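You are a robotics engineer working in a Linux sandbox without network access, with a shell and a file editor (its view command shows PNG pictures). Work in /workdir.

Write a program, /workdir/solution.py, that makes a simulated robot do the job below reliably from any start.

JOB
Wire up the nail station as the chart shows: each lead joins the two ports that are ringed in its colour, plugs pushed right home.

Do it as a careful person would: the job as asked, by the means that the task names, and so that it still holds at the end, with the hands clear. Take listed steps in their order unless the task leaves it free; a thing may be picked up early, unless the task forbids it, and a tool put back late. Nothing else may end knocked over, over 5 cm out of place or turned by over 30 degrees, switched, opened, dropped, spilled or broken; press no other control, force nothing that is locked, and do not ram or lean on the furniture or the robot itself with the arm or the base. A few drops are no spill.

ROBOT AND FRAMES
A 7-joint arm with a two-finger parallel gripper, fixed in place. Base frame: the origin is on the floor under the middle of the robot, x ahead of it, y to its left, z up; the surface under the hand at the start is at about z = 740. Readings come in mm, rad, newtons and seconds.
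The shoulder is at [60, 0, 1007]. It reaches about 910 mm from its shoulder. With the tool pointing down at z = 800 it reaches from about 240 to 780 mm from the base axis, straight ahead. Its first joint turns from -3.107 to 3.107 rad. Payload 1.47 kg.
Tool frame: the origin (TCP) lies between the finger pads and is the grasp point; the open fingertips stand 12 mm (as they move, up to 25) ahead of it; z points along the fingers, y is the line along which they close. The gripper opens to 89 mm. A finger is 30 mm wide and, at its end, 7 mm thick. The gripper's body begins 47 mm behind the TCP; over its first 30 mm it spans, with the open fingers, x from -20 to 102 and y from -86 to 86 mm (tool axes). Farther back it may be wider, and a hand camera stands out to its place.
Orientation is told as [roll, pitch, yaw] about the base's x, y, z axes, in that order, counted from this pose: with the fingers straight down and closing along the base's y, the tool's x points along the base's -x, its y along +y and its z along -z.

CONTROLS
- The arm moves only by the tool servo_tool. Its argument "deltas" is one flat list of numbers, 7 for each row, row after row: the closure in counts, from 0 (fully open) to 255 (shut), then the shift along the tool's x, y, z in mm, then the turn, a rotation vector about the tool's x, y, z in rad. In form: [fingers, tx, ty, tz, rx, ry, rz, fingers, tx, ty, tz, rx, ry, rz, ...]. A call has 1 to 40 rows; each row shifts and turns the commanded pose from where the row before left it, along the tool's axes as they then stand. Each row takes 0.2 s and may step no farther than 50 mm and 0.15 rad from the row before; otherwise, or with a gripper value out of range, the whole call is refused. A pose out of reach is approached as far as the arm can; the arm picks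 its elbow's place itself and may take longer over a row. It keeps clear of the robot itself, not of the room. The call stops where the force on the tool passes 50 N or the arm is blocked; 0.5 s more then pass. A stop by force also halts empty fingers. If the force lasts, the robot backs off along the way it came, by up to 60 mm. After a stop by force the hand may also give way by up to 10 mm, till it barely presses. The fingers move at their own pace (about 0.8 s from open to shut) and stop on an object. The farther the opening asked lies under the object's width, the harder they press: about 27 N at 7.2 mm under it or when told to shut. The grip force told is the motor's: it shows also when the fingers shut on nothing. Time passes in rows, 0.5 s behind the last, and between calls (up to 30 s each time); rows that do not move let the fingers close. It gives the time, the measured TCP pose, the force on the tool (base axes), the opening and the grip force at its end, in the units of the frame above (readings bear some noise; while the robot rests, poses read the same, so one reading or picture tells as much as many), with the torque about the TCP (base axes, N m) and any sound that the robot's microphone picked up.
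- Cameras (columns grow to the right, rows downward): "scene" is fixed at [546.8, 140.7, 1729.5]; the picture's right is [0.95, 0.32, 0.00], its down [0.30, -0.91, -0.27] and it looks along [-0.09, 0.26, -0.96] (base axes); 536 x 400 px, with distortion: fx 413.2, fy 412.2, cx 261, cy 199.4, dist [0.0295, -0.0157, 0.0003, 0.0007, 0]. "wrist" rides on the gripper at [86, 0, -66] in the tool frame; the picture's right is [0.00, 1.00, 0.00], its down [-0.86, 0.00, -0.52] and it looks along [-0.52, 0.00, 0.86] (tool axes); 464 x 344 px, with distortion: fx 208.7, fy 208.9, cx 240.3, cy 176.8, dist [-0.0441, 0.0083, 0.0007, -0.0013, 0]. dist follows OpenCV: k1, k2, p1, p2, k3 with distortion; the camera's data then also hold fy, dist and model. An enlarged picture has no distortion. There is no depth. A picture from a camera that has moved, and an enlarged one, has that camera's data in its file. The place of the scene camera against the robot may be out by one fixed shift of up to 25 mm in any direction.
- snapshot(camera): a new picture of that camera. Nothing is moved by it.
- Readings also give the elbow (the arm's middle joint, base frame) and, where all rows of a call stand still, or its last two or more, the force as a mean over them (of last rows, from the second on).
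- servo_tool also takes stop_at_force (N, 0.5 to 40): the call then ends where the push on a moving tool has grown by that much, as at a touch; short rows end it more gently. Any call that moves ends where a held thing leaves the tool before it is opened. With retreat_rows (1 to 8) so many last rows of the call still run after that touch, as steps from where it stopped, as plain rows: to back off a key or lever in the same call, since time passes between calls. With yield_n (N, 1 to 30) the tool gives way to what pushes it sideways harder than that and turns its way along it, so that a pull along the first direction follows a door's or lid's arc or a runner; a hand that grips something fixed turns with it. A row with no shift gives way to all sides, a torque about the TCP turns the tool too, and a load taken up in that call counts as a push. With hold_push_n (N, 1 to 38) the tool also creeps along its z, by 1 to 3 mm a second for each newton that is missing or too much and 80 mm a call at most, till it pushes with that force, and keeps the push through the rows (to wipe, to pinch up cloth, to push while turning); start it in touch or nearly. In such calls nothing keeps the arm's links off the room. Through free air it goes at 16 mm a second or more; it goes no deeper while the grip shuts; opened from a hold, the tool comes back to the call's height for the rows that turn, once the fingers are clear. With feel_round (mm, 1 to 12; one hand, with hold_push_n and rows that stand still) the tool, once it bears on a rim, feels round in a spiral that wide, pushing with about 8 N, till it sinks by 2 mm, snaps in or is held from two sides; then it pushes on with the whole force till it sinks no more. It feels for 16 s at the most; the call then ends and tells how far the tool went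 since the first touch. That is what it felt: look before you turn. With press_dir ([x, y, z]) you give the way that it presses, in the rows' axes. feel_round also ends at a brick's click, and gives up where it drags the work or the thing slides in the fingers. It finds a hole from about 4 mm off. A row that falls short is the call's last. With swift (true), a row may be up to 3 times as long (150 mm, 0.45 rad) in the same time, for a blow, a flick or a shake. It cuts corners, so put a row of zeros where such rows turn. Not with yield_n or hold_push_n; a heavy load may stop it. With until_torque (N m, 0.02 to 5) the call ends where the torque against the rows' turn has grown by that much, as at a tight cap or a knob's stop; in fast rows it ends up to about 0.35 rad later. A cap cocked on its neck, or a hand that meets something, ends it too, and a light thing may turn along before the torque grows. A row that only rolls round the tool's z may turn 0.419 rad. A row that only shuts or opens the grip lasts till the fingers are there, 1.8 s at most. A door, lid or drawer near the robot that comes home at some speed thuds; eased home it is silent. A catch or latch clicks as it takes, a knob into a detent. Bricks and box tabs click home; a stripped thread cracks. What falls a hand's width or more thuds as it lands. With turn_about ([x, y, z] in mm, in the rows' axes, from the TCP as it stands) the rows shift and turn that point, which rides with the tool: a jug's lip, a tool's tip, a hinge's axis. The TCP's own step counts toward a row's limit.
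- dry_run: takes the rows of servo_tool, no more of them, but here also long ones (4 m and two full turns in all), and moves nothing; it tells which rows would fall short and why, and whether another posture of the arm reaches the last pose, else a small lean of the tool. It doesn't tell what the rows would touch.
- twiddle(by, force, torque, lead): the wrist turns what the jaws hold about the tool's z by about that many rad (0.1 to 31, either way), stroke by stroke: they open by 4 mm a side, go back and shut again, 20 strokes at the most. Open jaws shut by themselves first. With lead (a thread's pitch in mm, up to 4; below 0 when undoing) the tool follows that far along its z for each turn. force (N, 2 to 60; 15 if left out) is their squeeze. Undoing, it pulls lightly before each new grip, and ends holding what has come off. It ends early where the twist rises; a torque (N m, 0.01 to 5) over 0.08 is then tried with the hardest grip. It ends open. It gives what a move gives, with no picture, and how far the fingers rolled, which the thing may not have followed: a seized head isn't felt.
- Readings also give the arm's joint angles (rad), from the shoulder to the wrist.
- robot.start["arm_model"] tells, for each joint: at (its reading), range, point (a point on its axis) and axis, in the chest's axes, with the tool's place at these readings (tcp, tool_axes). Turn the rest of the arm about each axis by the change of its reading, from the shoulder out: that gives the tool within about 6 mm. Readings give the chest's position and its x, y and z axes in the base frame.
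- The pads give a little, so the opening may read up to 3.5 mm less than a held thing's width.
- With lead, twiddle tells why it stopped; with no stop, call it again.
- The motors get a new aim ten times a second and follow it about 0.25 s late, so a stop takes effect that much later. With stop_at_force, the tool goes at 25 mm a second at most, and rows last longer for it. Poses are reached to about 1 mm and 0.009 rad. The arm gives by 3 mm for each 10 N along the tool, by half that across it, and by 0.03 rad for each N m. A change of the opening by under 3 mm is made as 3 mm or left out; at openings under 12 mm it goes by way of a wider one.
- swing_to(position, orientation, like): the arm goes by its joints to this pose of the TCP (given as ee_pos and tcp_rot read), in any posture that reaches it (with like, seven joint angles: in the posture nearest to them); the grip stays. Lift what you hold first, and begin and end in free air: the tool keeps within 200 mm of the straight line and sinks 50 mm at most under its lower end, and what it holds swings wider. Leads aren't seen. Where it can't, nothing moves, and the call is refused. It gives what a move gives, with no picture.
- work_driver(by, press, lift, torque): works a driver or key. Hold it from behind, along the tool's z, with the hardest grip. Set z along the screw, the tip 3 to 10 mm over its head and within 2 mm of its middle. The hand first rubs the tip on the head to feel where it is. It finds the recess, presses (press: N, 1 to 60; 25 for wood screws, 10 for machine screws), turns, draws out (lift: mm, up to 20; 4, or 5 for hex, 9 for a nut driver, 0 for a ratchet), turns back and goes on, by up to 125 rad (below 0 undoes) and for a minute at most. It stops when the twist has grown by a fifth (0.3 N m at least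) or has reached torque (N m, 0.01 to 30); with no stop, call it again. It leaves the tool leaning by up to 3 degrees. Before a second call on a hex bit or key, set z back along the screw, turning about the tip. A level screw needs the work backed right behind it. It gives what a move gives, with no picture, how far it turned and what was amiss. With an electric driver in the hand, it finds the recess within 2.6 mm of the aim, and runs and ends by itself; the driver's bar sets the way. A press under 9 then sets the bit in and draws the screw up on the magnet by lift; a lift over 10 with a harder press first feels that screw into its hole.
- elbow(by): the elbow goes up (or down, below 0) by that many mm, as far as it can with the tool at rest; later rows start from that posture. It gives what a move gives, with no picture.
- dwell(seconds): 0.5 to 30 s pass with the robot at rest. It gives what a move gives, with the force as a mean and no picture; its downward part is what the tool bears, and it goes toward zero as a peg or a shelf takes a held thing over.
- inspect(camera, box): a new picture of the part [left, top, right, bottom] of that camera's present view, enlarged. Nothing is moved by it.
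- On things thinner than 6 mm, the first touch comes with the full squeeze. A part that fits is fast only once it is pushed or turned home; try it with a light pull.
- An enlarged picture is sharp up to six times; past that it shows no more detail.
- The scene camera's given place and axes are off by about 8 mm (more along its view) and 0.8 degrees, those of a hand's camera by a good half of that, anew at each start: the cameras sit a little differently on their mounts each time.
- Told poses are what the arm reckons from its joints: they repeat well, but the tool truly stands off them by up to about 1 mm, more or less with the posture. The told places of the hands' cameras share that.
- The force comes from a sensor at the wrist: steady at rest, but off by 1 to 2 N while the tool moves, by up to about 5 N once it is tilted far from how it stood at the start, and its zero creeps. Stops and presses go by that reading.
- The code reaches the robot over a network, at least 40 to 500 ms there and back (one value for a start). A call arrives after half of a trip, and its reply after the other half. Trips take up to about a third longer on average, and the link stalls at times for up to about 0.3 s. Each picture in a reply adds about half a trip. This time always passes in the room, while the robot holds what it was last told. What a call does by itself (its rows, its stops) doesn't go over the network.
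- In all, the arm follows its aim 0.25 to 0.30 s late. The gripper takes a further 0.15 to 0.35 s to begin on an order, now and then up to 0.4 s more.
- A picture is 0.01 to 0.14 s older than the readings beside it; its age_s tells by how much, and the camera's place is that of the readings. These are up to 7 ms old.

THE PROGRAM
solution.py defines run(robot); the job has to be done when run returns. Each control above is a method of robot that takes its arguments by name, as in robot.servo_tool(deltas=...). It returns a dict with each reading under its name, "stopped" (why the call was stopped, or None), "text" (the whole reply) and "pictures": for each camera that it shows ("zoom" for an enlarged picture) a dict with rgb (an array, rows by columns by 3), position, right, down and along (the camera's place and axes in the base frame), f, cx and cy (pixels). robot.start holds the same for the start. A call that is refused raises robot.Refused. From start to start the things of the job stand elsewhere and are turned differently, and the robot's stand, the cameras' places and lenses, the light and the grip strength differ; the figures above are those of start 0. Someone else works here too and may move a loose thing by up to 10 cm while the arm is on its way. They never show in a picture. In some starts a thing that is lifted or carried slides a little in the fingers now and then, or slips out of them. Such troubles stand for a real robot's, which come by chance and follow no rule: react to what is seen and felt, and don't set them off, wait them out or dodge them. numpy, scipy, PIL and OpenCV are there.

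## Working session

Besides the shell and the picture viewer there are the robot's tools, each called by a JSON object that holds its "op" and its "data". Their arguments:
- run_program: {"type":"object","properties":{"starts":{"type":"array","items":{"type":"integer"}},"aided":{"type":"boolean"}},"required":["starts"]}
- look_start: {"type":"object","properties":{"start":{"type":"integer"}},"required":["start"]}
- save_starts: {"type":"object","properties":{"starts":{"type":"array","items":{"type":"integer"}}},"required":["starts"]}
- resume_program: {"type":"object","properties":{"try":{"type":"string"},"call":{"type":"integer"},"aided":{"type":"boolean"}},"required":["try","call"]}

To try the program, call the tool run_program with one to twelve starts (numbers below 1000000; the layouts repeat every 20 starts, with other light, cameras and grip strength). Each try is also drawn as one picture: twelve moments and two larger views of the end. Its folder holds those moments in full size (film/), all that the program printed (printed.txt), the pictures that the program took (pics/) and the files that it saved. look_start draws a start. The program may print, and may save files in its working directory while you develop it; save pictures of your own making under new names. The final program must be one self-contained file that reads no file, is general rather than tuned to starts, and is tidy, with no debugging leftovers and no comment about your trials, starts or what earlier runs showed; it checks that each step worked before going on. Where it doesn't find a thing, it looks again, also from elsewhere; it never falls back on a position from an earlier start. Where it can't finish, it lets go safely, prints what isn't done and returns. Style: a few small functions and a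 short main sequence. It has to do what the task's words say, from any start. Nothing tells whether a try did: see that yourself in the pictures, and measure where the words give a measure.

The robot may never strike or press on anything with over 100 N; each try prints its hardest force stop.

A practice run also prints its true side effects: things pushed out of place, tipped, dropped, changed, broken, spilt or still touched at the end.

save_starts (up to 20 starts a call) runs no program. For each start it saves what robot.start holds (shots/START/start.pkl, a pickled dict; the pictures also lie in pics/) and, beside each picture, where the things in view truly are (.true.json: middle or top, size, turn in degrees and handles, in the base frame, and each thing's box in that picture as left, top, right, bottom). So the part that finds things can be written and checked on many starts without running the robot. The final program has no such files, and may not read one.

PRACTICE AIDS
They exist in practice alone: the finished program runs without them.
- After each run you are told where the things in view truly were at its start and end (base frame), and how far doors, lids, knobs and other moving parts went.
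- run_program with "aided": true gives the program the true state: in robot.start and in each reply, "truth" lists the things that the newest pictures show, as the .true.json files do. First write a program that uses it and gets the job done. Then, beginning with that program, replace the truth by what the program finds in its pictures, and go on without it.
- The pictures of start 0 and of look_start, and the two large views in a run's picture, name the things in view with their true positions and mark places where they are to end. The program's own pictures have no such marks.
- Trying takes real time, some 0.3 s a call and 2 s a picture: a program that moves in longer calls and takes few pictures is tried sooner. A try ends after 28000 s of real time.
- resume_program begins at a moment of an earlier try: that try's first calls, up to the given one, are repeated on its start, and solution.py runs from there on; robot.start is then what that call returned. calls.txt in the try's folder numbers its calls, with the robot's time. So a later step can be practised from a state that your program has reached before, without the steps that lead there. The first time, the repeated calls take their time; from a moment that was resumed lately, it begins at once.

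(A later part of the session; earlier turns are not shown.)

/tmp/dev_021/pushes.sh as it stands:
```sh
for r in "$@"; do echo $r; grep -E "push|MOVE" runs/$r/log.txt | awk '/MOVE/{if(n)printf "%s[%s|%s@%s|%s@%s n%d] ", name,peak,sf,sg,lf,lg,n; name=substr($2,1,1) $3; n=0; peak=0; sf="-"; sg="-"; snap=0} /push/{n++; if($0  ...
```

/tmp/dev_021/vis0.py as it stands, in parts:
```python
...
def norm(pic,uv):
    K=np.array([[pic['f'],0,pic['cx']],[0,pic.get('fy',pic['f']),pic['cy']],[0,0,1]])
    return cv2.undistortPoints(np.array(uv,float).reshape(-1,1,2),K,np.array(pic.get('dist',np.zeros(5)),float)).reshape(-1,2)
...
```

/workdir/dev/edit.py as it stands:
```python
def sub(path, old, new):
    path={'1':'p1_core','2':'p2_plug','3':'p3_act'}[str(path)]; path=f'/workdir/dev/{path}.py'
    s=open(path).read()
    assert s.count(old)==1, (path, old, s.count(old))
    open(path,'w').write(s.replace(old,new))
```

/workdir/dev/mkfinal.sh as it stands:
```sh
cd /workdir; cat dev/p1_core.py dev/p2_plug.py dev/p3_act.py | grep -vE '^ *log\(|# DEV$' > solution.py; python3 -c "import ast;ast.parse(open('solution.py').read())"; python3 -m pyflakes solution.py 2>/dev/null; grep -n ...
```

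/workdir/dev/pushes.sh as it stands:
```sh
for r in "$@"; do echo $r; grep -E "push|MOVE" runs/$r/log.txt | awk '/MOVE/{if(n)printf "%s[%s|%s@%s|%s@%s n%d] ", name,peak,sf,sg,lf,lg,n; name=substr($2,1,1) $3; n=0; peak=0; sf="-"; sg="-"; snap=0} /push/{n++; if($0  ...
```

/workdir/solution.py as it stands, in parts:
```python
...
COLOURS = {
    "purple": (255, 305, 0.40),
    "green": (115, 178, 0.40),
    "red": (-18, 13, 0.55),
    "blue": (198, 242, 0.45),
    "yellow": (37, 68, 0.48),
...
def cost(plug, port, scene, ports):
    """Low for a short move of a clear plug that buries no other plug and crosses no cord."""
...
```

{"op": "run_program", "data": {"starts": [40,41,42,43,45,46,48,49], "aided": true}}

```text
start 40: the program ran to its end; ended at 762 s after 561 calls; force stops 0; side effects: none; picture: runs/026_start40/film.png
truly, at the start (base frame, mm): purple lead middle [122.0, 513.0, 742.0]; purple plug middle [176.0, 611.0, 746.0], turned -49.0 degrees; purple plug middle [227.0, 552.0, 746.0], turned -49.0 degrees; green lead middle [290.0, 440.0, 743.0]; green plug middle [316.0, 549.0, 746.0], turned -34.0 degrees; green plug middle [381.0, 505.0, 746.0], turned -34.0 degrees; red lead middle [448.0, 322.0, 743.0]; red plug middle [440.0, 428.0, 746.0], turned -8.0 degrees; red plug middle [517.0, 418.0, 746.0], turned -8.0 degrees; blue lead middle [476.0, 203.0, 743.0]; blue plug middle [518.0, 309.0, 746.0], turned -41.0 degrees; blue plug middle [577.0, 258.0, 746.0], turned -41.0 degrees; yellow lead middle [532.0, 91.0, 742.0]; yellow plug middle [609.0, 176.0, 746.0], turned -62.0 degrees; yellow plug middle [645.0, 107.0, 746.0], turned -62.0 degrees
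truly, at the end (base frame, mm): purple lead middle [301.0, 537.0, 754.0]; purple plug middle [292.0, 680.0, 766.0], turned -44.0 degrees; purple plug middle [446.0, 526.0, 766.0], turned -45.0 degrees; green lead middle [350.0, 478.0, 752.0]; green plug middle [370.0, 603.0, 766.0], turned -44.0 degrees; green plug middle [476.0, 497.0, 766.0], turned -45.0 degrees; red lead middle [447.0, 379.0, 753.0]; red plug middle [505.0, 467.0, 767.0], turned -45.0 degrees; red plug middle [554.0, 419.0, 766.0], turned -44.0 degrees; blue lead middle [554.0, 272.0, 752.0]; blue plug middle [585.0, 391.0, 766.0], turned -45.0 degrees; blue plug middle [672.0, 304.0, 766.0], turned -45.0 degrees; yellow lead middle [605.0, 226.0, 754.0]; yellow plug middle [615.0, 361.0, 766.0], turned -45.0 degrees; yellow plug middle [742.0, 233.0, 766.0], turned -45.0 degrees
A try with a yellow plug was given up: the plug slipped out of the fingers.
A try with a red plug was given up: the plug has slid in the fingers.
A try with a purple plug was given up: the plug slipped out of the fingers.
A try with a yellow plug was given up: the plug slipped out of the fingers.
A try with a yellow plug was given up: the plug slipped out of the fingers.
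A try with a yellow plug was given up: the plug slipped out of the fingers.
Every lead joins its two ports.

start 41: the program ran to its end; ended at 838 s after 546 calls; force stops 0; side effects: none; picture: runs/026_start41/film.png
truly, at the start (base frame, mm): purple lead middle [132.0, 452.0, 743.0]; purple plug middle [221.0, 521.0, 746.0], turned -72.0 degrees; purple plug middle [244.0, 447.0, 746.0], turned -72.0 degrees; green lead middle [271.0, 308.0, 743.0]; green plug middle [294.0, 418.0, 746.0], turned -32.0 degrees; green plug middle [360.0, 376.0, 746.0], turned -32.0 degrees; red lead middle [403.0, 182.0, 744.0]; red plug middle [429.0, 291.0, 746.0], turned -33.0 degrees; red plug middle [494.0, 248.0, 747.0], turned -34.0 degrees; blue lead middle [465.0, 151.0, 743.0]; blue plug middle [547.0, 231.0, 746.0], turned -65.0 degrees; blue plug middle [578.0, 160.0, 746.0], turned -67.0 degrees; yellow lead middle [574.0, -80.0, 743.0]; yellow plug middle [551.0, 32.0, 746.0], turned -9.0 degrees; yellow plug middle [628.0, 21.0, 746.0], turned -9.0 degrees
truly, at the end (base frame, mm): purple lead middle [266.0, 430.0, 753.0]; purple plug middle [257.0, 574.0, 765.0], turned -44.0 degrees; purple plug middle [411.0, 420.0, 766.0], turned -45.0 degrees; green lead middle [315.0, 372.0, 751.0]; green plug middle [334.0, 497.0, 766.0], turned -45.0 degrees; green plug middle [441.0, 390.0, 766.0], turned -44.0 degrees; red lead middle [422.0, 262.0, 753.0]; red plug middle [470.0, 361.0, 766.0], turned -45.0 degrees; red plug middle [518.0, 313.0, 766.0], turned -45.0 degrees; blue lead middle [516.0, 169.0, 752.0]; blue plug middle [549.0, 285.0, 766.0], turned -45.0 degrees; blue plug middle [636.0, 198.0, 766.0], turned -45.0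 degrees; yellow lead middle [572.0, 118.0, 753.0]; yellow plug middle [579.0, 255.0, 766.0], turned -45.0 degrees; yellow plug middle [707.0, 127.0, 766.0], turned -45.0 degrees
A try with a blue plug was given up: the plug slipped out of the fingers.
A try with a green plug was given up: the plug slipped out of the fingers.
A try with a green plug was given up: the plug slipped out of the fingers.
A try with a purple plug was given up: it is hemmed in by other leads.
A try with a purple plug was given up: it is hemmed in by other leads.
Every lead joins its two ports.

start 42: the program ran to its end; ended at 850 s after 623 calls; force stops 0; side effects: none; picture: runs/026_start42/film.png
truly, at the start (base frame, mm): purple lead middle [130.0, 424.0, 743.0]; purple plug middle [200.0, 512.0, 746.0], turned -59.0 degrees; purple plug middle [240.0, 445.0, 746.0], turned -59.0 degrees; green lead middle [277.0, 309.0, 743.0]; green plug middle [369.0, 372.0, 746.0], turned -75.0 degrees; green plug middle [388.0, 297.0, 746.0], turned -79.0 degrees; red lead middle [379.0, 240.0, 744.0]; red plug middle [438.0, 343.0, 746.0], turned -47.0 degrees; red plug middle [476.0, 278.0, 747.0], turned -45.0 degrees; blue lead middle [447.0, 161.0, 744.0]; blue plug middle [504.0, 252.0, 746.0], turned -54.0 degrees; blue plug middle [561.0, 199.0, 746.0], turned -55.0 degrees; yellow lead middle [570.0, 4.0, 743.0]; yellow plug middle [664.0, 68.0, 746.0], turned -76.0 degrees; yellow plug middle [683.0, -7.0, 746.0], turned -76.0 degrees
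truly, at the end (base frame, mm): purple lead middle [301.0, 395.0, 754.0]; purple plug middle [292.0, 539.0, 766.0], turned -44.0 degrees; purple plug middle [446.0, 385.0, 766.0], turned -46.0 degrees; green lead middle [346.0, 341.0, 751.0]; green plug middle [369.0, 461.0, 766.0], turned -45.0 degrees; green plug middle [475.0, 355.0, 766.0], turned -46.0 degrees; red lead middle [451.0, 233.0, 752.0]; red plug middle [505.0, 326.0, 766.0], turned -45.0 degrees; red plug middle [553.0, 278.0, 766.0], turned -46.0 degrees; blue lead middle [554.0, 133.0, 752.0]; blue plug middle [585.0, 249.0, 766.0], turned -45.0 degrees; blue plug middle [672.0, 162.0, 766.0], turned -45.0 degrees; yellow lead middle [606.0, 83.0, 753.0]; yellow plug middle [615.0, 220.0, 766.0], turned -45.0 degrees; yellow plug middle [742.0, 92.0, 766.0], turned -45.0 degrees
A try with a green plug was given up: the plug slipped out of the fingers.
A try with a blue plug was given up: the plug slipped out of the fingers.
A try with a red plug was given up: the plug slipped out of the fingers.
A try with a green plug was given up: it is hemmed in by other leads.
A try with a green plug was given up: it is hemmed in by other leads.
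A try with a red plug was given up: it is hemmed in by other leads.
Every lead joins its two ports.

start 43: the program ran to its end; ended at 702 s after 487 calls; force stops 0; side effects: none; picture: runs/026_start43/film.png
truly, at the start (base frame, mm): purple lead middle [162.0, 406.0, 743.0]; purple plug middle [188.0, 516.0, 746.0], turned -33.0 degrees; purple plug middle [253.0, 473.0, 746.0], turned -33.0 degrees; green lead middle [263.0, 380.0, 743.0]; green plug middle [333.0, 479.0, 746.0], turned -75.0 degrees; green plug middle [354.0, 404.0, 746.0], turned -74.0 degrees; red lead middle [381.0, 293.0, 743.0]; red plug middle [459.0, 374.0, 746.0], turned -64.0 degrees; red plug middle [493.0, 304.0, 746.0], turned -64.0 degrees; blue lead middle [505.0, 156.0, 743.0]; blue plug middle [560.0, 256.0, 746.0], turned -49.0 degrees; blue plug middle [612.0, 198.0, 746.0], turned -49.0 degrees; yellow lead middle [644.0, 15.0, 743.0]; yellow plug middle [696.0, 116.0, 746.0], turned -47.0 degrees; yellow plug middle [749.0, 59.0, 746.0], turned -47.0 degrees
truly, at the end (base frame, mm): purple lead middle [302.0, 466.0, 752.0]; purple plug middle [292.0, 610.0, 766.0], turned -45.0 degrees; purple plug middle [446.0, 456.0, 767.0], turned -45.0 degrees; green lead middle [370.0, 394.0, 752.0]; green plug middle [370.0, 532.0, 766.0], turned -45.0 degrees; green plug middle [475.0, 426.0, 766.0], turned -46.0 degrees; red lead middle [457.0, 298.0, 752.0]; red plug middle [505.0, 396.0, 766.0], turned -45.0 degrees; red plug middle [553.0, 348.0, 766.0], turned -45.0 degrees; blue lead middle [552.0, 203.0, 752.0]; blue plug middle [585.0, 320.0, 766.0], turned -45.0 degrees; blue plug middle [672.0, 233.0, 766.0], turned -45.0 degrees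; yellow lead middle [614.0, 163.0, 772.0]; yellow plug middle [742.0, 163.0, 766.0], turned -45.0 degrees; yellow plug middle [614.0, 291.0, 766.0], turned -45.0 degrees
A try with a green plug was given up: the plug slipped out of the fingers.
A try with a purple plug was given up: the plug slipped out of the fingers.
A try with a purple plug was given up: it is hemmed in by other leads.
A try with a purple plug was given up: the plug slipped out of the fingers.
Every lead joins its two ports.

start 45: the program ran to its end; ended at 671 s after 499 calls; force stops 0; side effects: none; picture: runs/026_start45/film.png
truly, at the start (base frame, mm): purple lead middle [101.0, 536.0, 742.0]; purple plug middle [129.0, 644.0, 746.0], turned -35.0 degrees; purple plug middle [193.0, 599.0, 746.0], turned -35.0 degrees; green lead middle [251.0, 428.0, 743.0]; green plug middle [303.0, 527.0, 746.0], turned -48.0 degrees; green plug middle [356.0, 470.0, 746.0], turned -48.0 degrees; red lead middle [363.0, 314.0, 743.0]; red plug middle [371.0, 426.0, 746.0], turned -24.0 degrees; red plug middle [442.0, 394.0, 746.0], turned -24.0 degrees; blue lead middle [481.0, 238.0, 743.0]; blue plug middle [512.0, 348.0, 746.0], turned -36.0 degrees; blue plug middle [575.0, 303.0, 746.0], turned -36.0 degrees; yellow lead middle [485.0, 84.0, 737.0]; yellow plug middle [555.0, 174.0, 746.0], turned -58.0 degrees; yellow plug middle [596.0, 108.0, 746.0], turned -58.0 degrees
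truly, at the end (base frame, mm): purple lead middle [266.0, 571.0, 755.0]; purple plug middle [256.0, 716.0, 766.0], turned -46.0 degrees; purple plug middle [410.0, 562.0, 766.0], turned -46.0 degrees; green lead middle [315.0, 514.0, 752.0]; green plug middle [334.0, 638.0, 766.0], turned -45.0 degrees; green plug middle [440.0, 532.0, 766.0], turned -45.0 degrees; red lead middle [422.0, 403.0, 752.0]; red plug middle [470.0, 502.0, 766.0], turned -45.0 degrees; red plug middle [518.0, 454.0, 765.0], turned -45.0 degrees; blue lead middle [519.0, 308.0, 752.0]; blue plug middle [549.0, 426.0, 766.0], turned -45.0 degrees; blue plug middle [636.0, 339.0, 766.0], turned -45.0 degrees; yellow lead middle [570.0, 261.0, 754.0]; yellow plug middle [579.0, 396.0, 766.0], turned -45.0 degrees; yellow plug middle [707.0, 269.0, 766.0], turned -45.0 degrees
A try with a purple plug was given up: the plug slipped out of the fingers.
A try with a yellow plug was given up: the plug slipped out of the fingers.
A try with a purple plug was given up: the plug slipped out of the fingers.
A try with a yellow plug was given up: the plug has slid in the fingers.
Every lead joins its two ports.

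start 46: the program ran to its end; ended at 640 s after 529 calls; force stops 0; side effects: none; picture: runs/026_start46/film.png
truly, at the start (base frame, mm): purple lead middle [158.0, 563.0, 744.0]; purple plug middle [253.0, 622.0, 746.0], turned -78.0 degrees; purple plug middle [269.0, 546.0, 747.0], turned -80.0 degrees; green lead middle [255.0, 516.0, 743.0]; green plug middle [353.0, 570.0, 746.0], turned -81.0 degrees; green plug middle [364.0, 493.0, 746.0], turned -82.0 degrees; red lead middle [401.0, 342.0, 743.0]; red plug middle [465.0, 434.0, 746.0], turned -55.0 degrees; red plug middle [510.0, 370.0, 746.0], turned -55.0 degrees; blue lead middle [495.0, 228.0, 743.0]; blue plug middle [569.0, 315.0, 746.0], turned -60.0 degrees; blue plug middle [607.0, 247.0, 746.0], turned -60.0 degrees; yellow lead middle [551.0, 65.0, 742.0]; yellow plug middle [643.0, 133.0, 746.0], turned -74.0 degrees; yellow plug middle [665.0, 58.0, 746.0], turned -74.0 degrees
truly, at the end (base frame, mm): purple lead middle [337.0, 501.0, 753.0]; purple plug middle [327.0, 645.0, 766.0], turned -44.0 degrees; purple plug middle [481.0, 491.0, 765.0], turned -45.0 degrees; green lead middle [384.0, 445.0, 751.0]; green plug middle [405.0, 567.0, 766.0], turned -44.0 degrees; green plug middle [511.0, 461.0, 766.0], turned -45.0 degrees; red lead middle [493.0, 332.0, 751.0]; red plug middle [541.0, 431.0, 765.0], turned -44.0 degrees; red plug middle [589.0, 383.0, 766.0], turned -45.0 degrees; blue lead middle [588.0, 238.0, 752.0]; blue plug middle [620.0, 355.0, 766.0], turned -45.0 degrees; blue plug middle [707.0, 268.0, 766.0], turned -45.0 degrees; yellow lead middle [642.0, 189.0, 755.0]; yellow plug middle [650.0, 326.0, 766.0], turned -45.0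 degrees; yellow plug middle [778.0, 198.0, 766.0], turned -45.0 degrees
A try with a red plug was given up: the plug slipped out of the fingers.
A try with a red plug was given up: the plug slipped out of the fingers.
A try with a purple plug was given up: it is hemmed in by other leads.
A try with a purple plug was given up: it is hemmed in by other leads.
Every lead joins its two ports.

start 48: the program ran to its end; ended at 545 s after 427 calls; force stops 0; side effects: none; picture: runs/026_start48/film.png
truly, at the start (base frame, mm): purple lead middle [141.0, 590.0, 743.0]; purple plug middle [197.0, 687.0, 746.0], turned -50.0 degrees; purple plug middle [247.0, 627.0, 746.0], turned -50.0 degrees; green lead middle [259.0, 447.0, 743.0]; green plug middle [292.0, 554.0, 746.0], turned -37.0 degrees; green plug middle [354.0, 507.0, 746.0], turned -37.0 degrees; red lead middle [416.0, 316.0, 743.0]; red plug middle [430.0, 428.0, 746.0], turned -28.0 degrees; red plug middle [499.0, 391.0, 746.0], turned -28.0 degrees; blue lead middle [475.0, 171.0, 743.0]; blue plug middle [506.0, 280.0, 746.0], turned -34.0 degrees; blue plug middle [570.0, 237.0, 747.0], turned -39.0 degrees; yellow lead middle [577.0, 113.0, 743.0]; yellow plug middle [674.0, 172.0, 746.0], turned -78.0 degrees; yellow plug middle [689.0, 96.0, 746.0], turned -78.0 degrees
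truly, at the end (base frame, mm): purple lead middle [308.0, 541.0, 769.0]; purple plug middle [446.0, 526.0, 766.0], turned -45.0 degrees; purple plug middle [292.0, 680.0, 766.0], turned -44.0 degrees; green lead middle [350.0, 478.0, 752.0]; green plug middle [370.0, 603.0, 766.0], turned -44.0 degrees; green plug middle [476.0, 497.0, 766.0], turned -45.0 degrees; red lead middle [457.0, 368.0, 753.0]; red plug middle [505.0, 467.0, 766.0], turned -45.0 degrees; red plug middle [554.0, 419.0, 766.0], turned -45.0 degrees; blue lead middle [554.0, 272.0, 752.0]; blue plug middle [585.0, 391.0, 766.0], turned -46.0 degrees; blue plug middle [672.0, 304.0, 766.0], turned -45.0 degrees; yellow lead middle [615.0, 229.0, 773.0]; yellow plug middle [742.0, 233.0, 766.0], turned -45.0 degrees; yellow plug middle [614.0, 361.0, 766.0], turned -45.0 degrees
A try with a blue plug was given up: the plug slipped out of the fingers.
Every lead joins its two ports.

start 49: the program ran to its end; ended at 722 s after 591 calls; force stops 0; side effects: none; picture: runs/026_start49/film.png
truly, at the start (base frame, mm): purple lead middle [108.0, 457.0, 742.0]; purple plug middle [155.0, 559.0, 746.0], turned -45.0 degrees; purple plug middle [210.0, 504.0, 746.0], turned -45.0 degrees; green lead middle [283.0, 362.0, 743.0]; green plug middle [300.0, 473.0, 746.0], turned -29.0 degrees; green plug middle [368.0, 435.0, 746.0], turned -29.0 degrees; red lead middle [395.0, 268.0, 744.0]; red plug middle [433.0, 374.0, 746.0], turned -39.0 degrees; red plug middle [492.0, 323.0, 746.0], turned -40.0 degrees; blue lead middle [462.0, 185.0, 745.0]; blue plug middle [516.0, 284.0, 747.0], turned -51.0 degrees; blue plug middle [570.0, 226.0, 746.0], turned -48.0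 degrees; yellow lead middle [431.0, 110.0, 742.0]; yellow plug middle [502.0, 198.0, 746.0], turned -57.0 degrees; yellow plug middle [544.0, 133.0, 746.0], turned -57.0 degrees
truly, at the end (base frame, mm): purple lead middle [265.0, 502.0, 754.0]; purple plug middle [257.0, 645.0, 766.0], turned -44.0 degrees; purple plug middle [410.0, 491.0, 767.0], turned -46.0 degrees; green lead middle [317.0, 441.0, 751.0]; green plug middle [334.0, 568.0, 766.0], turned -45.0 degrees; green plug middle [440.0, 461.0, 766.0], turned -45.0 degrees; red lead middle [436.0, 322.0, 752.0]; red plug middle [470.0, 432.0, 766.0], turned -44.0 degrees; red plug middle [518.0, 383.0, 766.0], turned -44.0 degrees; blue lead middle [521.0, 234.0, 751.0]; blue plug middle [549.0, 355.0, 766.0], turned -44.0 degrees; blue plug middle [636.0, 269.0, 766.0], turned -45.0 degrees; yellow lead middle [570.0, 190.0, 754.0]; yellow plug middle [579.0, 326.0, 766.0], turned -45.0 degrees; yellow plug middle [707.0, 198.0, 766.0], turned -45.0 degrees
A try with a red plug was given up: the plug slipped out of the fingers.
A try with a green plug was given up: the plug slipped out of the fingers.
A try with a yellow plug was given up: it is hemmed in by other leads.
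A try with a yellow plug was given up: it is hemmed in by other leads.
A try with a blue plug was given up: it is hemmed in by other leads.
A try with a blue plug was given up: it is hemmed in by other leads.
A try with a blue plug was given up: the plug has slid in the fingers.
Every lead joins its two ports.
```

```bash
cd /workdir && cat runs/026_*/log.txt | grep -A1 -E "^propped\? 2" | grep -v "^--" | paste - - | awk '{print}' | sed -E 's/propped\? 2 \[[^]]*\]//; s/truth [a-z]+ plug//' | cut -c1-90 | awk '{gsub(/[\[\],]/," "); printf "%s/%s|%s  ", $1,$3,$NF}'; echo; cat dev/pushes.sh | head -3 >/dev/null; grep -h "push" runs/026_*/log.txt | awk '{print $2}' | sort -n | tail -5 | xargs; grep -hc "close look" runs/026_*/log.txt | xargs; grep -h "^carry" runs/026_*/log.txt | awk '$2!=0.0' | wc -l; sh dev/mkfinal.sh; wc -l solution.py; awk 'length>120' solution.py
```

```text
-0.93/-0.6|90  -0.48/0.9|90  0.05/2.9|87  -1.11/0.6|90  -0.59/3.2|88  -1.11/-2.2|90  -0.25/-0.3|90  -0.4/0.5|90  -0.65/0.7|90  0.15/0.4|90  -0.28/-0.2|90  0.33/2.|88  1.07/2.9|88  2.09/-2.7|95  0.31/0.9|90  -0.32/0.1|90  3.06/16.6|74  1.96/7.2|82  -0.09/4.2|86  -0.46/0.1|90  -0.7/0.3|90  -0.31/0.3|90  -0.53/-0.4|90  -0.87/0.7|90  0.41/2.4|86  -0.96/1.3|90  -0.99/-1.7|90  -0.46/-0.8|90  -0.88/1.2|90  0.1/1.3|90  -0.1/-2.|90  2.82/3.1|86  1.34/-0.1|90  -0.57/-4.9|90  1.36/4.|86  
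25.3 25.9 26.6 28.2 30.8
0 0 1 0 0 0 1 0
0
566:        return cv2.morphologyEx(flat, cv2.MORPH_CLOSE, np.ones((bridge, bridge)))
1080 solution.py
        scene.loose = [plug for colour in COLOURS for plug in [p for p in found if p.colour == colour][:wanted.count(colour)]]
```

```bash
cd /workdir/dev && python3 - <<'EOF'
from edit import sub
sub(3,'''        scene.loose = [plug for colour in COLOURS for plug in [p for p in found if p.colour == colour][:wanted.count(colour)]]
''','''        scene.loose = [plug for colour in COLOURS for plug in of_colour(found, colour)[:wanted.count(colour)]]
''')
sub(1,'''    ports = [port for colour in COLOURS for port in [p for p in ports if p.colour == colour][:2]]
''','''    ports = [port for colour in COLOURS for port in of_colour(ports, colour)[:2]]
''')
sub(1,'''        same = [port for port in ports if port.colour == colour and np.linalg.norm(port.centre - centre) < 30]
''','''        same = [port for port in of_colour(ports, colour) if np.linalg.norm(port.centre - centre) < 30]
''')
sub(1,'''def heading(yaw):''','''def of_colour(things, colour):
    return [thing for thing in things if thing.colour == colour]


def heading(yaw):''')
sub(2,'''        for port in ports:
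            if port.plug and port.colour == colour:
''','''        for port in of_colour(ports, colour):
            if port.plug:
''')
sub(2,'''        if all(other.colour != plug.colour or np.linalg.norm(other.middle - plug.middle) > 14 for other in kept):''','''        if all(np.linalg.norm(other.middle - plug.middle) > 14 for other in of_colour(kept, plug.colour)):''')
sub(3,'''    return next((other for other in ports if other.colour == port.colour and other is not port), port)''','''    return next((other for other in of_colour(ports, port.colour) if other is not port), port)''')
sub(3,'''    moves += [(cost(plug, port, scene, ports), plug, port) for port in waiting for plug in scene.loose
              if plug.colour == port.colour and not port.plug]
''','''    moves += [(cost(plug, port, scene, ports), plug, port) for plug in scene.loose
              for port in of_colour(waiting, plug.colour) if not port.plug]
''')
EOF
cd .. && sh dev/mkfinal.sh; python3 - <<'EOF'
import ast,re
s=open('/workdir/solution.py').read(); t=ast.parse(s)
names=[n.name for n in ast.walk(t) if isinstance(n,(ast.FunctionDef,ast.ClassDef))]+[n.targets[0].id for n in t.body if isinstance(n,ast.Assign)]
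print('unused',[n for n in names if len(re.findall(r'\b'+n+r'\b',s))<2])
for f in ast.walk(t):
    if isinstance(f,ast.FunctionDef):
        st={n.id for n in ast.walk(f) if isinstance(n,ast.Name) and isinstance(n.ctx,ast.Store)}|{a.arg for a in f.args.args}
        ld={n.id for n in ast.walk(f) if isinstance(n,ast.Name) and isinstance(n.ctx,ast.Load)}
        if st-ld-{'_','self'}: print(f.name,st-ld)
print(max((f.end_lineno-f.lineno+1,f.name) for f in ast.walk(t) if isinstance(f,ast.FunctionDef)))
EOF
awk 'length>120' solution.py; grep -n "#" solution.py; grep -nE "open\(|truth|import" solution.py; sed -n '/^def check_seats/,/^def partner/p;/^def wire_up/,$p' solution.py
```

```text
570:        return cv2.morphologyEx(flat, cv2.MORPH_CLOSE, np.ones((bridge, bridge)))
unused ['run']
(25, 'push')
42:# How far the outstretched arm gives for each newton: outward, leftward and upward.
45:# Hue range in degrees and least saturation of each colour, with the table balanced to grey.
101:# ---------------------------------------------------------------- pictures
152:# ---------------------------------------------------------------- the arm
293:# ---------------------------------------------------------------- the ports
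433:# ---------------------------------------------------------------- the plugs
620:# ---------------------------------------------------------------- what to do next
722:# ---------------------------------------------------------------- handling
5:from dataclasses import dataclass
7:import cv2
8:import numpy as np
9:from scipy.optimize import least_squares, minimize
10:from scipy.spatial.transform import Rotation
def check_seats(views, ports):
    """Notes what stands in each port, and whether a plug has come out since it went home."""
    for port in ports:
        view = min(views, key=lambda view: abs(view.project(port.centre)[0, 0] - view.rgb.shape[1] / 2))
        plug = plug_at(view, port)
        gap = gap_of(plug, port)
        if port.home_gap is None and port.filled:
            port.home_gap = gap
        if port.filled and (plug.match < 0.3 or gap > port.home_gap + 2):
            port.filled, port.home_gap = False, None
        port.plug = plug if port.filled or (port.tries and plug.match > 0.5) else None


def partner(port, ports):
def wire_up(arm, ports):
    """Looks, puts one plug home and looks again, till every port has its plug or nothing more helps."""
    while True:
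        scene = overview(arm, ports)
        move = next_move(scene, ports)
        if move is None:
            return
        plug, port = move
        port.tries += 1
        try:
            port.filled = press_again(arm, port) if port.plug else connect(arm, plug, port, scene, ports)
        except Trouble as trouble:
            print(f"A try with a {port.colour} plug was given up: {trouble}.")
        let_go(arm)


def report(ports):
    home = [port.colour for port in ports if port.filled]
    unwired = [colour for colour in COLOURS if home.count(colour) < 2]
    for colour in unwired:
        print(f"Not done: the {colour} lead has {home.count(colour)} of its 2 plugs home.")
    if not unwired:
        print("Every lead joins its two ports.")


def run(robot):
    arm, ports = Arm(robot), []
    try:
        ports = survey(arm)
        arm.grip(NARROW_OPENING)
        wire_up(arm, ports)
    except Trouble as trouble:
        print(f"Stopped early: {trouble}.")
    report(ports)
```

{"op": "run_program", "data": {"starts": [1015,2318,4404,7731,12052,23613,38474,51096,77777,104219,350000,812347]}}

```text
start 1015: the program ran to its end; ended at 633 s after 370 calls; force stops 0; side effects: none; picture: runs/027_start1015/film.png
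truly, at the start (base frame, mm): purple lead middle [165.0, 588.0, 743.0]; purple plug middle [202.0, 694.0, 746.0], turned -40.0 degrees; purple plug middle [262.0, 644.0, 746.0], turned -40.0 degrees; green lead middle [247.0, 417.0, 743.0]; green plug middle [267.0, 527.0, 746.0], turned -31.0 degrees; green plug middle [334.0, 487.0, 746.0], turned -31.0 degrees; red lead middle [389.0, 392.0, 743.0]; red plug middle [445.0, 489.0, 746.0], turned -51.0 degrees; red plug middle [495.0, 429.0, 746.0], turned -51.0 degrees; blue lead middle [553.0, 266.0, 743.0]; blue plug middle [603.0, 369.0, 746.0], turned -46.0 degrees; blue plug middle [657.0, 313.0, 746.0], turned -46.0 degrees; yellow lead middle [674.0, 107.0, 743.0]; yellow plug middle [678.0, 221.0, 746.0], turned -22.0 degrees; yellow plug middle [750.0, 192.0, 746.0], turned -22.0 degrees
truly, at the end (base frame, mm): purple lead middle [265.0, 572.0, 755.0]; purple plug middle [257.0, 716.0, 766.0], turned -44.0 degrees; purple plug middle [411.0, 562.0, 767.0], turned -45.0 degrees; green lead middle [316.0, 512.0, 752.0]; green plug middle [334.0, 638.0, 766.0], turned -44.0 degrees; green plug middle [440.0, 532.0, 766.0], turned -45.0 degrees; red lead middle [419.0, 407.0, 752.0]; red plug middle [470.0, 502.0, 766.0], turned -45.0 degrees; red plug middle [518.0, 454.0, 766.0], turned -45.0 degrees; blue lead middle [517.0, 309.0, 752.0]; blue plug middle [549.0, 426.0, 766.0], turned -45.0 degrees; blue plug middle [636.0, 339.0, 766.0], turned -46.0 degrees; yellow lead middle [579.0, 269.0, 773.0]; yellow plug middle [707.0, 269.0, 766.0], turned -46.0 degrees; yellow plug middle [579.0, 397.0, 766.0], turned -46.0 degrees
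Every lead joins its two ports.

start 2318: the program ran to its end; ended at 583 s after 373 calls; force stops 0; side effects: none; picture: runs/027_start2318/film.png
truly, at the start (base frame, mm): purple lead middle [71.0, 542.0, 742.0]; purple plug middle [145.0, 627.0, 746.0], turned -61.0 degrees; purple plug middle [182.0, 558.0, 746.0], turned -61.0 degrees; green lead middle [242.0, 522.0, 743.0]; green plug middle [321.0, 607.0, 746.0], turned -68.0 degrees; green plug middle [350.0, 534.0, 746.0], turned -68.0 degrees; red lead middle [374.0, 326.0, 743.0]; red plug middle [409.0, 432.0, 746.0], turned -38.0 degrees; red plug middle [470.0, 385.0, 746.0], turned -42.0 degrees; blue lead middle [497.0, 311.0, 743.0]; blue plug middle [592.0, 375.0, 746.0], turned -76.0 degrees; blue plug middle [611.0, 299.0, 746.0], turned -76.0 degrees; yellow lead middle [586.0, 127.0, 743.0]; yellow plug middle [638.0, 229.0, 746.0], turned -47.0 degrees; yellow plug middle [691.0, 171.0, 746.0], turned -47.0 degrees
truly, at the end (base frame, mm): purple lead middle [266.0, 571.0, 755.0]; purple plug middle [257.0, 716.0, 766.0], turned -43.0 degrees; purple plug middle [410.0, 562.0, 767.0], turned -45.0 degrees; green lead middle [319.0, 509.0, 752.0]; green plug middle [334.0, 638.0, 766.0], turned -45.0 degrees; green plug middle [440.0, 532.0, 766.0], turned -45.0 degrees; red lead middle [421.0, 404.0, 753.0]; red plug middle [470.0, 503.0, 767.0], turned -46.0 degrees; red plug middle [518.0, 454.0, 766.0], turned -45.0 degrees; blue lead middle [519.0, 307.0, 752.0]; blue plug middle [549.0, 426.0, 766.0], turned -45.0 degrees; blue plug middle [636.0, 339.0, 766.0], turned -45.0 degrees; yellow lead middle [571.0, 260.0, 754.0]; yellow plug middle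 [579.0, 397.0, 766.0], turned -45.0 degrees; yellow plug middle [707.0, 269.0, 766.0], turned -45.0 degrees
Every lead joins its two ports.

start 4404: the program ran to its end; ended at 552 s after 403 calls; force stops 0; side effects: none; picture: runs/027_start4404/film.png
truly, at the start (base frame, mm): purple lead middle [272.0, 506.0, 743.0]; purple plug middle [304.0, 613.0, 746.0], turned -37.0 degrees; purple plug middle [366.0, 566.0, 746.0], turned -37.0 degrees; green lead middle [330.0, 336.0, 743.0]; green plug middle [367.0, 442.0, 746.0], turned -40.0 degrees; green plug middle [427.0, 392.0, 746.0], turned -40.0 degrees; red lead middle [500.0, 257.0, 743.0]; red plug middle [497.0, 370.0, 746.0], turned -19.0 degrees; red plug middle [571.0, 345.0, 746.0], turned -19.0 degrees; blue lead middle [602.0, 181.0, 743.0]; blue plug middle [637.0, 289.0, 746.0], turned -38.0 degrees; blue plug middle [699.0, 241.0, 747.0], turned -38.0 degrees; yellow lead middle [655.0, 145.0, 744.0]; yellow plug middle [745.0, 214.0, 746.0], turned -73.0 degrees; yellow plug middle [769.0, 140.0, 746.0], turned -72.0 degrees
truly, at the end (base frame, mm): purple lead middle [336.0, 502.0, 751.0]; purple plug middle [328.0, 645.0, 766.0], turned -44.0 degrees; purple plug middle [481.0, 491.0, 765.0], turned -46.0 degrees; green lead middle [387.0, 442.0, 752.0]; green plug middle [405.0, 568.0, 766.0], turned -45.0 degrees; green plug middle [511.0, 461.0, 766.0], turned -45.0 degrees; red lead middle [490.0, 335.0, 752.0]; red plug middle [541.0, 432.0, 766.0], turned -45.0 degrees; red plug middle [589.0, 384.0, 766.0], turned -45.0 degrees; blue lead middle [583.0, 272.0, 751.0]; blue plug middle [620.0, 356.0, 766.0], turned -45.0 degrees; blue plug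 middle [707.0, 268.0, 766.0], turned -45.0 degrees; yellow lead middle [637.0, 198.0, 754.0]; yellow plug middle [650.0, 326.0, 766.0], turned -45.0 degrees; yellow plug middle [778.0, 198.0, 766.0], turned -45.0 degrees
A try with a green plug was given up: it is hemmed in by other leads.
Every lead joins its two ports.

start 7731: the program ran to its end; ended at 658 s after 413 calls; force stops 0; side effects: none; picture: runs/027_start7731/film.png
truly, at the start (base frame, mm): purple lead middle [196.0, 445.0, 743.0]; purple plug middle [250.0, 544.0, 746.0], turned -49.0 degrees; purple plug middle [301.0, 485.0, 746.0], turned -49.0 degrees; green lead middle [304.0, 339.0, 743.0]; green plug middle [353.0, 440.0, 746.0], turned -46.0 degrees; green plug middle [407.0, 384.0, 746.0], turned -46.0 degrees; red lead middle [411.0, 246.0, 743.0]; red plug middle [470.0, 341.0, 746.0], turned -52.0 degrees; red plug middle [518.0, 279.0, 746.0], turned -52.0 degrees; blue lead middle [359.0, 182.0, 741.0]; blue plug middle [430.0, 272.0, 747.0], turned -58.0 degrees; blue plug middle [470.0, 205.0, 746.0], turned -58.0 degrees; yellow lead middle [596.0, 106.0, 743.0]; yellow plug middle [644.0, 210.0, 746.0], turned -45.0 degrees; yellow plug middle [699.0, 155.0, 746.0], turned -45.0 degrees
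truly, at the end (base frame, mm): purple lead middle [300.0, 467.0, 754.0]; purple plug middle [292.0, 610.0, 766.0], turned -44.0 degrees; purple plug middle [446.0, 456.0, 766.0], turned -46.0 degrees; green lead middle [352.0, 405.0, 752.0]; green plug middle [370.0, 532.0, 766.0], turned -44.0 degrees; green plug middle [476.0, 426.0, 766.0], turned -45.0 degrees; red lead middle [456.0, 298.0, 752.0]; red plug middle [505.0, 396.0, 766.0], turned -45.0 degrees; red plug middle [553.0, 348.0, 766.0], turned -45.0 degrees; blue lead middle [553.0, 203.0, 752.0]; blue plug middle [585.0, 320.0, 766.0], turned -45.0 degrees; blue plug middle [672.0, 233.0, 766.0], turned -45.0 degrees; yellow lead middle [607.0, 154.0, 752.0]; yellow plug middle [614.0, 291.0, 766.0], turned -45.0 degrees; yellow plug middle [742.0, 163.0, 766.0], turned -45.0 degrees
A try with a blue plug was given up: it is hemmed in by other leads.
Every lead joins its two ports.

start 12052: the program ran to its end; ended at 517 s after 384 calls; force stops 0; side effects: none; picture: runs/027_start12052/film.png
truly, at the start (base frame, mm): purple lead middle [159.0, 505.0, 743.0]; purple plug middle [214.0, 602.0, 746.0], turned -50.0 degrees; purple plug middle [264.0, 543.0, 746.0], turned -50.0 degrees; green lead middle [324.0, 351.0, 743.0]; green plug middle [311.0, 463.0, 746.0], turned -14.0 degrees; green plug middle [387.0, 444.0, 746.0], turned -14.0 degrees; red lead middle [451.0, 304.0, 743.0]; red plug middle [493.0, 409.0, 746.0], turned -41.0 degrees; red plug middle [552.0, 357.0, 746.0], turned -41.0 degrees; blue lead middle [533.0, 158.0, 744.0]; blue plug middle [510.0, 269.0, 746.0], turned -8.0 degrees; blue plug middle [588.0, 259.0, 746.0], turned -8.0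 degrees; yellow lead middle [597.0, 83.0, 744.0]; yellow plug middle [654.0, 182.0, 747.0], turned -51.0 degrees; yellow plug middle [706.0, 121.0, 746.0], turned -52.0 degrees
truly, at the end (base frame, mm): purple lead middle [301.0, 537.0, 754.0]; purple plug middle [292.0, 681.0, 766.0], turned -45.0 degrees; purple plug middle [446.0, 526.0, 766.0], turned -45.0 degrees; green lead middle [351.0, 477.0, 751.0]; green plug middle [370.0, 603.0, 766.0], turned -45.0 degrees; green plug middle [476.0, 497.0, 766.0], turned -45.0 degrees; red lead middle [451.0, 372.0, 753.0]; red plug middle [505.0, 467.0, 766.0], turned -45.0 degrees; red plug middle [553.0, 419.0, 766.0], turned -45.0 degrees; blue lead middle [553.0, 273.0, 752.0]; blue plug middle [585.0, 391.0, 766.0], turned -45.0 degrees; blue plug middle [672.0, 304.0, 766.0], turned -45.0 degrees; yellow lead middle [607.0, 224.0, 752.0]; yellow plug middle [615.0, 361.0, 766.0], turned -45.0 degrees; yellow plug middle [742.0, 233.0, 766.0], turned -45.0 degrees
Every lead joins its two ports.

start 23613: the program ran to its end; ended at 596 s after 367 calls; force stops 0; side effects: none; picture: runs/027_start23613/film.png
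truly, at the start (base frame, mm): purple lead middle [157.0, 530.0, 744.0]; purple plug middle [161.0, 642.0, 746.0], turned -22.0 degrees; purple plug middle [233.0, 613.0, 746.0], turned -22.0 degrees; green lead middle [233.0, 459.0, 744.0]; green plug middle [275.0, 561.0, 747.0], turned -45.0 degrees; green plug middle [334.0, 509.0, 746.0], turned -43.0 degrees; red lead middle [349.0, 318.0, 743.0]; red plug middle [354.0, 427.0, 746.0], turned -19.0 degrees; red plug middle [428.0, 402.0, 746.0], turned -19.0 degrees; blue lead middle [346.0, 196.0, 742.0]; blue plug middle [420.0, 282.0, 746.0], turned -61.0 degrees; blue plug middle [458.0, 214.0, 746.0], turned -61.0 degrees; yellow lead middle [504.0, 62.0, 742.0]; yellow plug middle [569.0, 156.0, 746.0], turned -55.0 degrees; yellow plug middle [614.0, 92.0, 746.0], turned -55.0 degrees
truly, at the end (base frame, mm): purple lead middle [237.0, 540.0, 754.0]; purple plug middle [221.0, 680.0, 766.0], turned -44.0 degrees; purple plug middle [375.0, 526.0, 767.0], turned -45.0 degrees; green lead middle [314.0, 477.0, 751.0]; green plug middle [299.0, 603.0, 766.0], turned -44.0 degrees; green plug middle [405.0, 497.0, 766.0], turned -45.0 degrees; red lead middle [380.0, 375.0, 752.0]; red plug middle [435.0, 467.0, 767.0], turned -45.0 degrees; red plug middle [483.0, 419.0, 765.0], turned -45.0 degrees; blue lead middle [482.0, 274.0, 752.0]; blue plug middle [514.0, 391.0, 766.0], turned -45.0 degrees; blue plug middle [601.0, 304.0, 766.0], turned -45.0 degrees; yellow lead middle [536.0, 225.0, 753.0]; yellow plug middle [544.0, 361.0, 766.0], turned -45.0 degrees; yellow plug middle [672.0, 233.0, 766.0], turned -45.0 degrees
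Every lead joins its two ports.

start 38474: the program ran to its end; ended at 635 s after 440 calls; force stops 0; side effects: none; picture: runs/027_start38474/film.png
truly, at the start (base frame, mm): purple lead middle [9.0, 496.0, 743.0]; purple plug middle [52.0, 596.0, 746.0], turned -44.0 degrees; purple plug middle [112.0, 547.0, 747.0], turned -41.0 degrees; green lead middle [123.0, 461.0, 744.0]; green plug middle [175.0, 559.0, 746.0], turned -47.0 degrees; green plug middle [227.0, 503.0, 746.0], turned -45.0 degrees; red lead middle [206.0, 328.0, 743.0]; red plug middle [270.0, 420.0, 746.0], turned -55.0 degrees; red plug middle [315.0, 356.0, 746.0], turned -55.0 degrees; blue lead middle [352.0, 264.0, 743.0]; blue plug middle [427.0, 350.0, 746.0], turned -61.0 degrees; blue plug middle [465.0, 282.0, 746.0], turned -61.0 degrees; yellow lead middle [514.0, 141.0, 743.0]; yellow plug middle [526.0, 255.0, 746.0], turned -26.0 degrees; yellow plug middle [596.0, 220.0, 746.0], turned -26.0 degrees
truly, at the end (base frame, mm): purple lead middle [159.0, 538.0, 754.0]; purple plug middle [151.0, 681.0, 766.0], turned -45.0 degrees; purple plug middle [305.0, 526.0, 766.0], turned -45.0 degrees; green lead middle [208.0, 479.0, 752.0]; green plug middle [228.0, 603.0, 766.0], turned -45.0 degrees; green plug middle [334.0, 497.0, 766.0], turned -46.0 degrees; red lead middle [314.0, 370.0, 753.0]; red plug middle [364.0, 467.0, 766.0], turned -45.0 degrees; red plug middle [412.0, 419.0, 767.0], turned -45.0 degrees; blue lead middle [410.0, 275.0, 752.0]; blue plug middle [443.0, 391.0, 766.0], turned -45.0 degrees; blue plug middle [530.0, 304.0, 766.0], turned -45.0 degrees; yellow lead middle [466.0, 224.0, 753.0]; yellow plug middle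 [473.0, 361.0, 766.0], turned -45.0 degrees; yellow plug middle [601.0, 233.0, 766.0], turned -45.0 degrees
A try with a purple plug was given up: it is hemmed in by other leads.
A try with a purple plug was given up: it is hemmed in by other leads.
Every lead joins its two ports.

start 51096: the program ran to its end; ended at 546 s after 373 calls; force stops 0; side effects: none; picture: runs/027_start51096/film.png
truly, at the start (base frame, mm): purple lead middle [174.0, 507.0, 743.0]; purple plug middle [219.0, 610.0, 746.0], turned -44.0 degrees; purple plug middle [275.0, 556.0, 746.0], turned -44.0 degrees; green lead middle [255.0, 404.0, 743.0]; green plug middle [337.0, 480.0, 746.0], turned -68.0 degrees; green plug middle [367.0, 408.0, 746.0], turned -68.0 degrees; red lead middle [391.0, 249.0, 743.0]; red plug middle [420.0, 357.0, 746.0], turned -35.0 degrees; red plug middle [484.0, 312.0, 746.0], turned -35.0 degrees; blue lead middle [498.0, 231.0, 743.0]; blue plug middle [589.0, 299.0, 746.0], turned -79.0 degrees; blue plug middle [604.0, 222.0, 746.0], turned -79.0 degrees; yellow lead middle [592.0, 106.0, 743.0]; yellow plug middle [680.0, 178.0, 746.0], turned -71.0 degrees; yellow plug middle [706.0, 104.0, 746.0], turned -71.0 degrees
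truly, at the end (base frame, mm): purple lead middle [265.0, 502.0, 754.0]; purple plug middle [257.0, 645.0, 766.0], turned -44.0 degrees; purple plug middle [411.0, 491.0, 766.0], turned -45.0 degrees; green lead middle [316.0, 441.0, 751.0]; green plug middle [334.0, 568.0, 766.0], turned -45.0 degrees; green plug middle [440.0, 461.0, 766.0], turned -45.0 degrees; red lead middle [423.0, 332.0, 752.0]; red plug middle [470.0, 432.0, 766.0], turned -45.0 degrees; red plug middle [518.0, 383.0, 766.0], turned -45.0 degrees; blue lead middle [528.0, 234.0, 752.0]; blue plug middle [549.0, 355.0, 766.0], turned -44.0 degrees; blue plug middle [636.0, 269.0, 766.0], turned -45.0 degrees; yellow lead middle [578.0, 199.0, 772.0]; yellow plug middle [707.0, 198.0, 766.0], turned -45.0 degrees; yellow plug middle [579.0, 326.0, 766.0], turned -45.0 degrees
Every lead joins its two ports.

start 77777: the program ran to its end; ended at 542 s after 409 calls; force stops 0; side effects: none; picture: runs/027_start77777/film.png
truly, at the start (base frame, mm): purple lead middle [91.0, 446.0, 741.0]; purple plug middle [112.0, 555.0, 746.0], turned -30.0 degrees; purple plug middle [179.0, 517.0, 746.0], turned -36.0 degrees; green lead middle [209.0, 443.0, 745.0]; green plug middle [292.0, 533.0, 746.0], turned -59.0 degrees; green plug middle [312.0, 452.0, 747.0], turned -61.0 degrees; red lead middle [296.0, 361.0, 743.0]; red plug middle [393.0, 422.0, 746.0], turned -76.0 degrees; red plug middle [405.0, 346.0, 746.0], turned -80.0 degrees; blue lead middle [463.0, 187.0, 743.0]; blue plug middle [458.0, 301.0, 746.0], turned -17.0 degrees; blue plug middle [533.0, 278.0, 746.0], turned -17.0 degrees; yellow lead middle [560.0, 72.0, 743.0]; yellow plug middle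 [559.0, 187.0, 746.0], turned -19.0 degrees; yellow plug middle [633.0, 161.0, 746.0], turned -19.0 degrees
truly, at the end (base frame, mm): purple lead middle [231.0, 537.0, 753.0]; purple plug middle [221.0, 681.0, 766.0], turned -45.0 degrees; purple plug middle [375.0, 526.0, 765.0], turned -45.0 degrees; green lead middle [277.0, 479.0, 751.0]; green plug middle [299.0, 603.0, 766.0], turned -45.0 degrees; green plug middle [405.0, 497.0, 766.0], turned -46.0 degrees; red lead middle [384.0, 371.0, 752.0]; red plug middle [435.0, 467.0, 766.0], turned -45.0 degrees; red plug middle [483.0, 419.0, 766.0], turned -44.0 degrees; blue lead middle [484.0, 272.0, 752.0]; blue plug middle [514.0, 391.0, 766.0], turned -45.0 degrees; blue plug middle [601.0, 304.0, 766.0], turned -45.0 degrees; yellow lead middle [536.0, 224.0, 753.0]; yellow plug middle [544.0, 361.0, 766.0], turned -45.0 degrees; yellow plug middle [672.0, 233.0, 766.0], turned -45.0 degrees
A try with a purple plug was given up: it is hemmed in by other leads.
Every lead joins its two ports.

start 104219: the program ran to its end; ended at 516 s after 385 calls; force stops 0; side effects: none; picture: runs/027_start104219/film.png
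truly, at the start (base frame, mm): purple lead middle [262.0, 456.0, 745.0]; purple plug middle [268.0, 568.0, 746.0], turned -25.0 degrees; purple plug middle [339.0, 535.0, 747.0], turned -23.0 degrees; green lead middle [320.0, 393.0, 743.0]; green plug middle [407.0, 464.0, 746.0], turned -71.0 degrees; green plug middle [432.0, 391.0, 746.0], turned -71.0 degrees; red lead middle [445.0, 228.0, 743.0]; red plug middle [487.0, 333.0, 746.0], turned -42.0 degrees; red plug middle [545.0, 280.0, 746.0], turned -42.0 degrees; blue lead middle [550.0, 230.0, 744.0]; blue plug middle [624.0, 333.0, 746.0], turned -81.0 degrees; blue plug middle [636.0, 256.0, 746.0], turned -81.0 degrees; yellow lead middle [649.0, -21.0, 742.0]; yellow plug middle [683.0, 88.0, 746.0], turned -37.0 degrees; yellow plug middle [745.0, 41.0, 746.0], turned -37.0 degrees
truly, at the end (base frame, mm): purple lead middle [371.0, 466.0, 754.0]; purple plug middle [363.0, 610.0, 766.0], turned -44.0 degrees; purple plug middle [517.0, 456.0, 766.0], turned -45.0 degrees; green lead middle [420.0, 408.0, 752.0]; green plug middle [440.0, 532.0, 766.0], turned -45.0 degrees; green plug middle [546.0, 426.0, 766.0], turned -45.0 degrees; red lead middle [528.0, 298.0, 753.0]; red plug middle [576.0, 396.0, 767.0], turned -45.0 degrees; red plug middle [624.0, 348.0, 766.0], turned -45.0 degrees; blue lead middle [661.0, 182.0, 753.0]; blue plug middle [655.0, 320.0, 766.0], turned -45.0 degrees; blue plug middle [742.0, 233.0, 766.0], turned -45.0 degrees; yellow lead middle [677.0, 154.0, 755.0]; yellow plug middle [685.0, 291.0, 766.0], turned -45.0 degrees; yellow plug middle [813.0, 163.0, 766.0], turned -45.0 degrees
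A try with a yellow plug was given up: it is hemmed in by other leads.
Every lead joins its two ports.

start 350000: the program ran to its end; ended at 481 s after 378 calls; force stops 0; side effects: none; picture: runs/027_start350000/film.png
truly, at the start (base frame, mm): purple lead middle [122.0, 513.0, 742.0]; purple plug middle [176.0, 611.0, 746.0], turned -49.0 degrees; purple plug middle [227.0, 552.0, 746.0], turned -49.0 degrees; green lead middle [290.0, 440.0, 743.0]; green plug middle [316.0, 549.0, 746.0], turned -34.0 degrees; green plug middle [381.0, 505.0, 746.0], turned -34.0 degrees; red lead middle [448.0, 322.0, 743.0]; red plug middle [440.0, 428.0, 746.0], turned -8.0 degrees; red plug middle [517.0, 418.0, 746.0], turned -8.0 degrees; blue lead middle [476.0, 203.0, 743.0]; blue plug middle [518.0, 309.0, 746.0], turned -41.0 degrees; blue plug middle [577.0, 258.0, 746.0], turned -41.0 degrees; yellow lead middle [532.0, 91.0, 742.0]; yellow plug middle [609.0, 176.0, 746.0], turned -62.0 degrees; yellow plug middle [645.0, 107.0, 746.0], turned -62.0 degrees
truly, at the end (base frame, mm): purple lead middle [301.0, 537.0, 755.0]; purple plug middle [292.0, 681.0, 766.0], turned -44.0 degrees; purple plug middle [446.0, 526.0, 766.0], turned -45.0 degrees; green lead middle [350.0, 478.0, 751.0]; green plug middle [370.0, 603.0, 766.0], turned -45.0 degrees; green plug middle [476.0, 497.0, 765.0], turned -45.0 degrees; red lead middle [447.0, 380.0, 753.0]; red plug middle [506.0, 467.0, 766.0], turned -45.0 degrees; red plug middle [554.0, 419.0, 766.0], turned -45.0 degrees; blue lead middle [555.0, 272.0, 752.0]; blue plug middle [585.0, 391.0, 766.0], turned -45.0 degrees; blue plug middle [672.0, 304.0, 766.0], turned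 -45.0 degrees; yellow lead middle [606.0, 225.0, 754.0]; yellow plug middle [614.0, 361.0, 766.0], turned -45.0 degrees; yellow plug middle [742.0, 233.0, 766.0], turned -45.0 degrees
Every lead joins its two ports.

start 812347: the program ran to its end; ended at 490 s after 381 calls; force stops 0; side effects: none; picture: runs/027_start812347/film.png
truly, at the start (base frame, mm): purple lead middle [105.0, 498.0, 743.0]; purple plug middle [94.0, 610.0, 746.0], turned -15.0 degrees; purple plug middle [170.0, 590.0, 746.0], turned -15.0 degrees; green lead middle [182.0, 381.0, 743.0]; green plug middle [251.0, 470.0, 746.0], turned -58.0 degrees; green plug middle [292.0, 404.0, 746.0], turned -58.0 degrees; red lead middle [362.0, 280.0, 743.0]; red plug middle [390.0, 381.0, 746.0], turned -25.0 degrees; red plug middle [461.0, 348.0, 746.0], turned -25.0 degrees; blue lead middle [405.0, 170.0, 743.0]; blue plug middle [434.0, 280.0, 746.0], turned -35.0 degrees; blue plug middle [499.0, 236.0, 746.0], turned -35.0 degrees; yellow lead middle [552.0, 52.0, 743.0]; yellow plug middle [568.0, 165.0, 746.0], turned -28.0 degrees; yellow plug middle [637.0, 129.0, 746.0], turned -28.0 degrees
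truly, at the end (base frame, mm): purple lead middle [194.0, 502.0, 753.0]; purple plug middle [186.0, 645.0, 766.0], turned -44.0 degrees; purple plug middle [340.0, 491.0, 766.0], turned -45.0 degrees; green lead middle [245.0, 442.0, 752.0]; green plug middle [264.0, 568.0, 766.0], turned -45.0 degrees; green plug middle [369.0, 462.0, 766.0], turned -46.0 degrees; red lead middle [337.0, 348.0, 752.0]; red plug middle [399.0, 432.0, 766.0], turned -46.0 degrees; red plug middle [447.0, 384.0, 766.0], turned -45.0 degrees; blue lead middle [448.0, 237.0, 752.0]; blue plug middle [479.0, 356.0, 766.0], turned -45.0 degrees; blue plug middle [566.0, 269.0, 766.0], turned -45.0 degrees; yellow lead middle [500.0, 189.0, 753.0]; yellow plug middle [508.0, 326.0, 766.0], turned -46.0 degrees; yellow plug middle [636.0, 198.0, 766.0], turned -45.0 degrees
Every lead joins its two ports.
```

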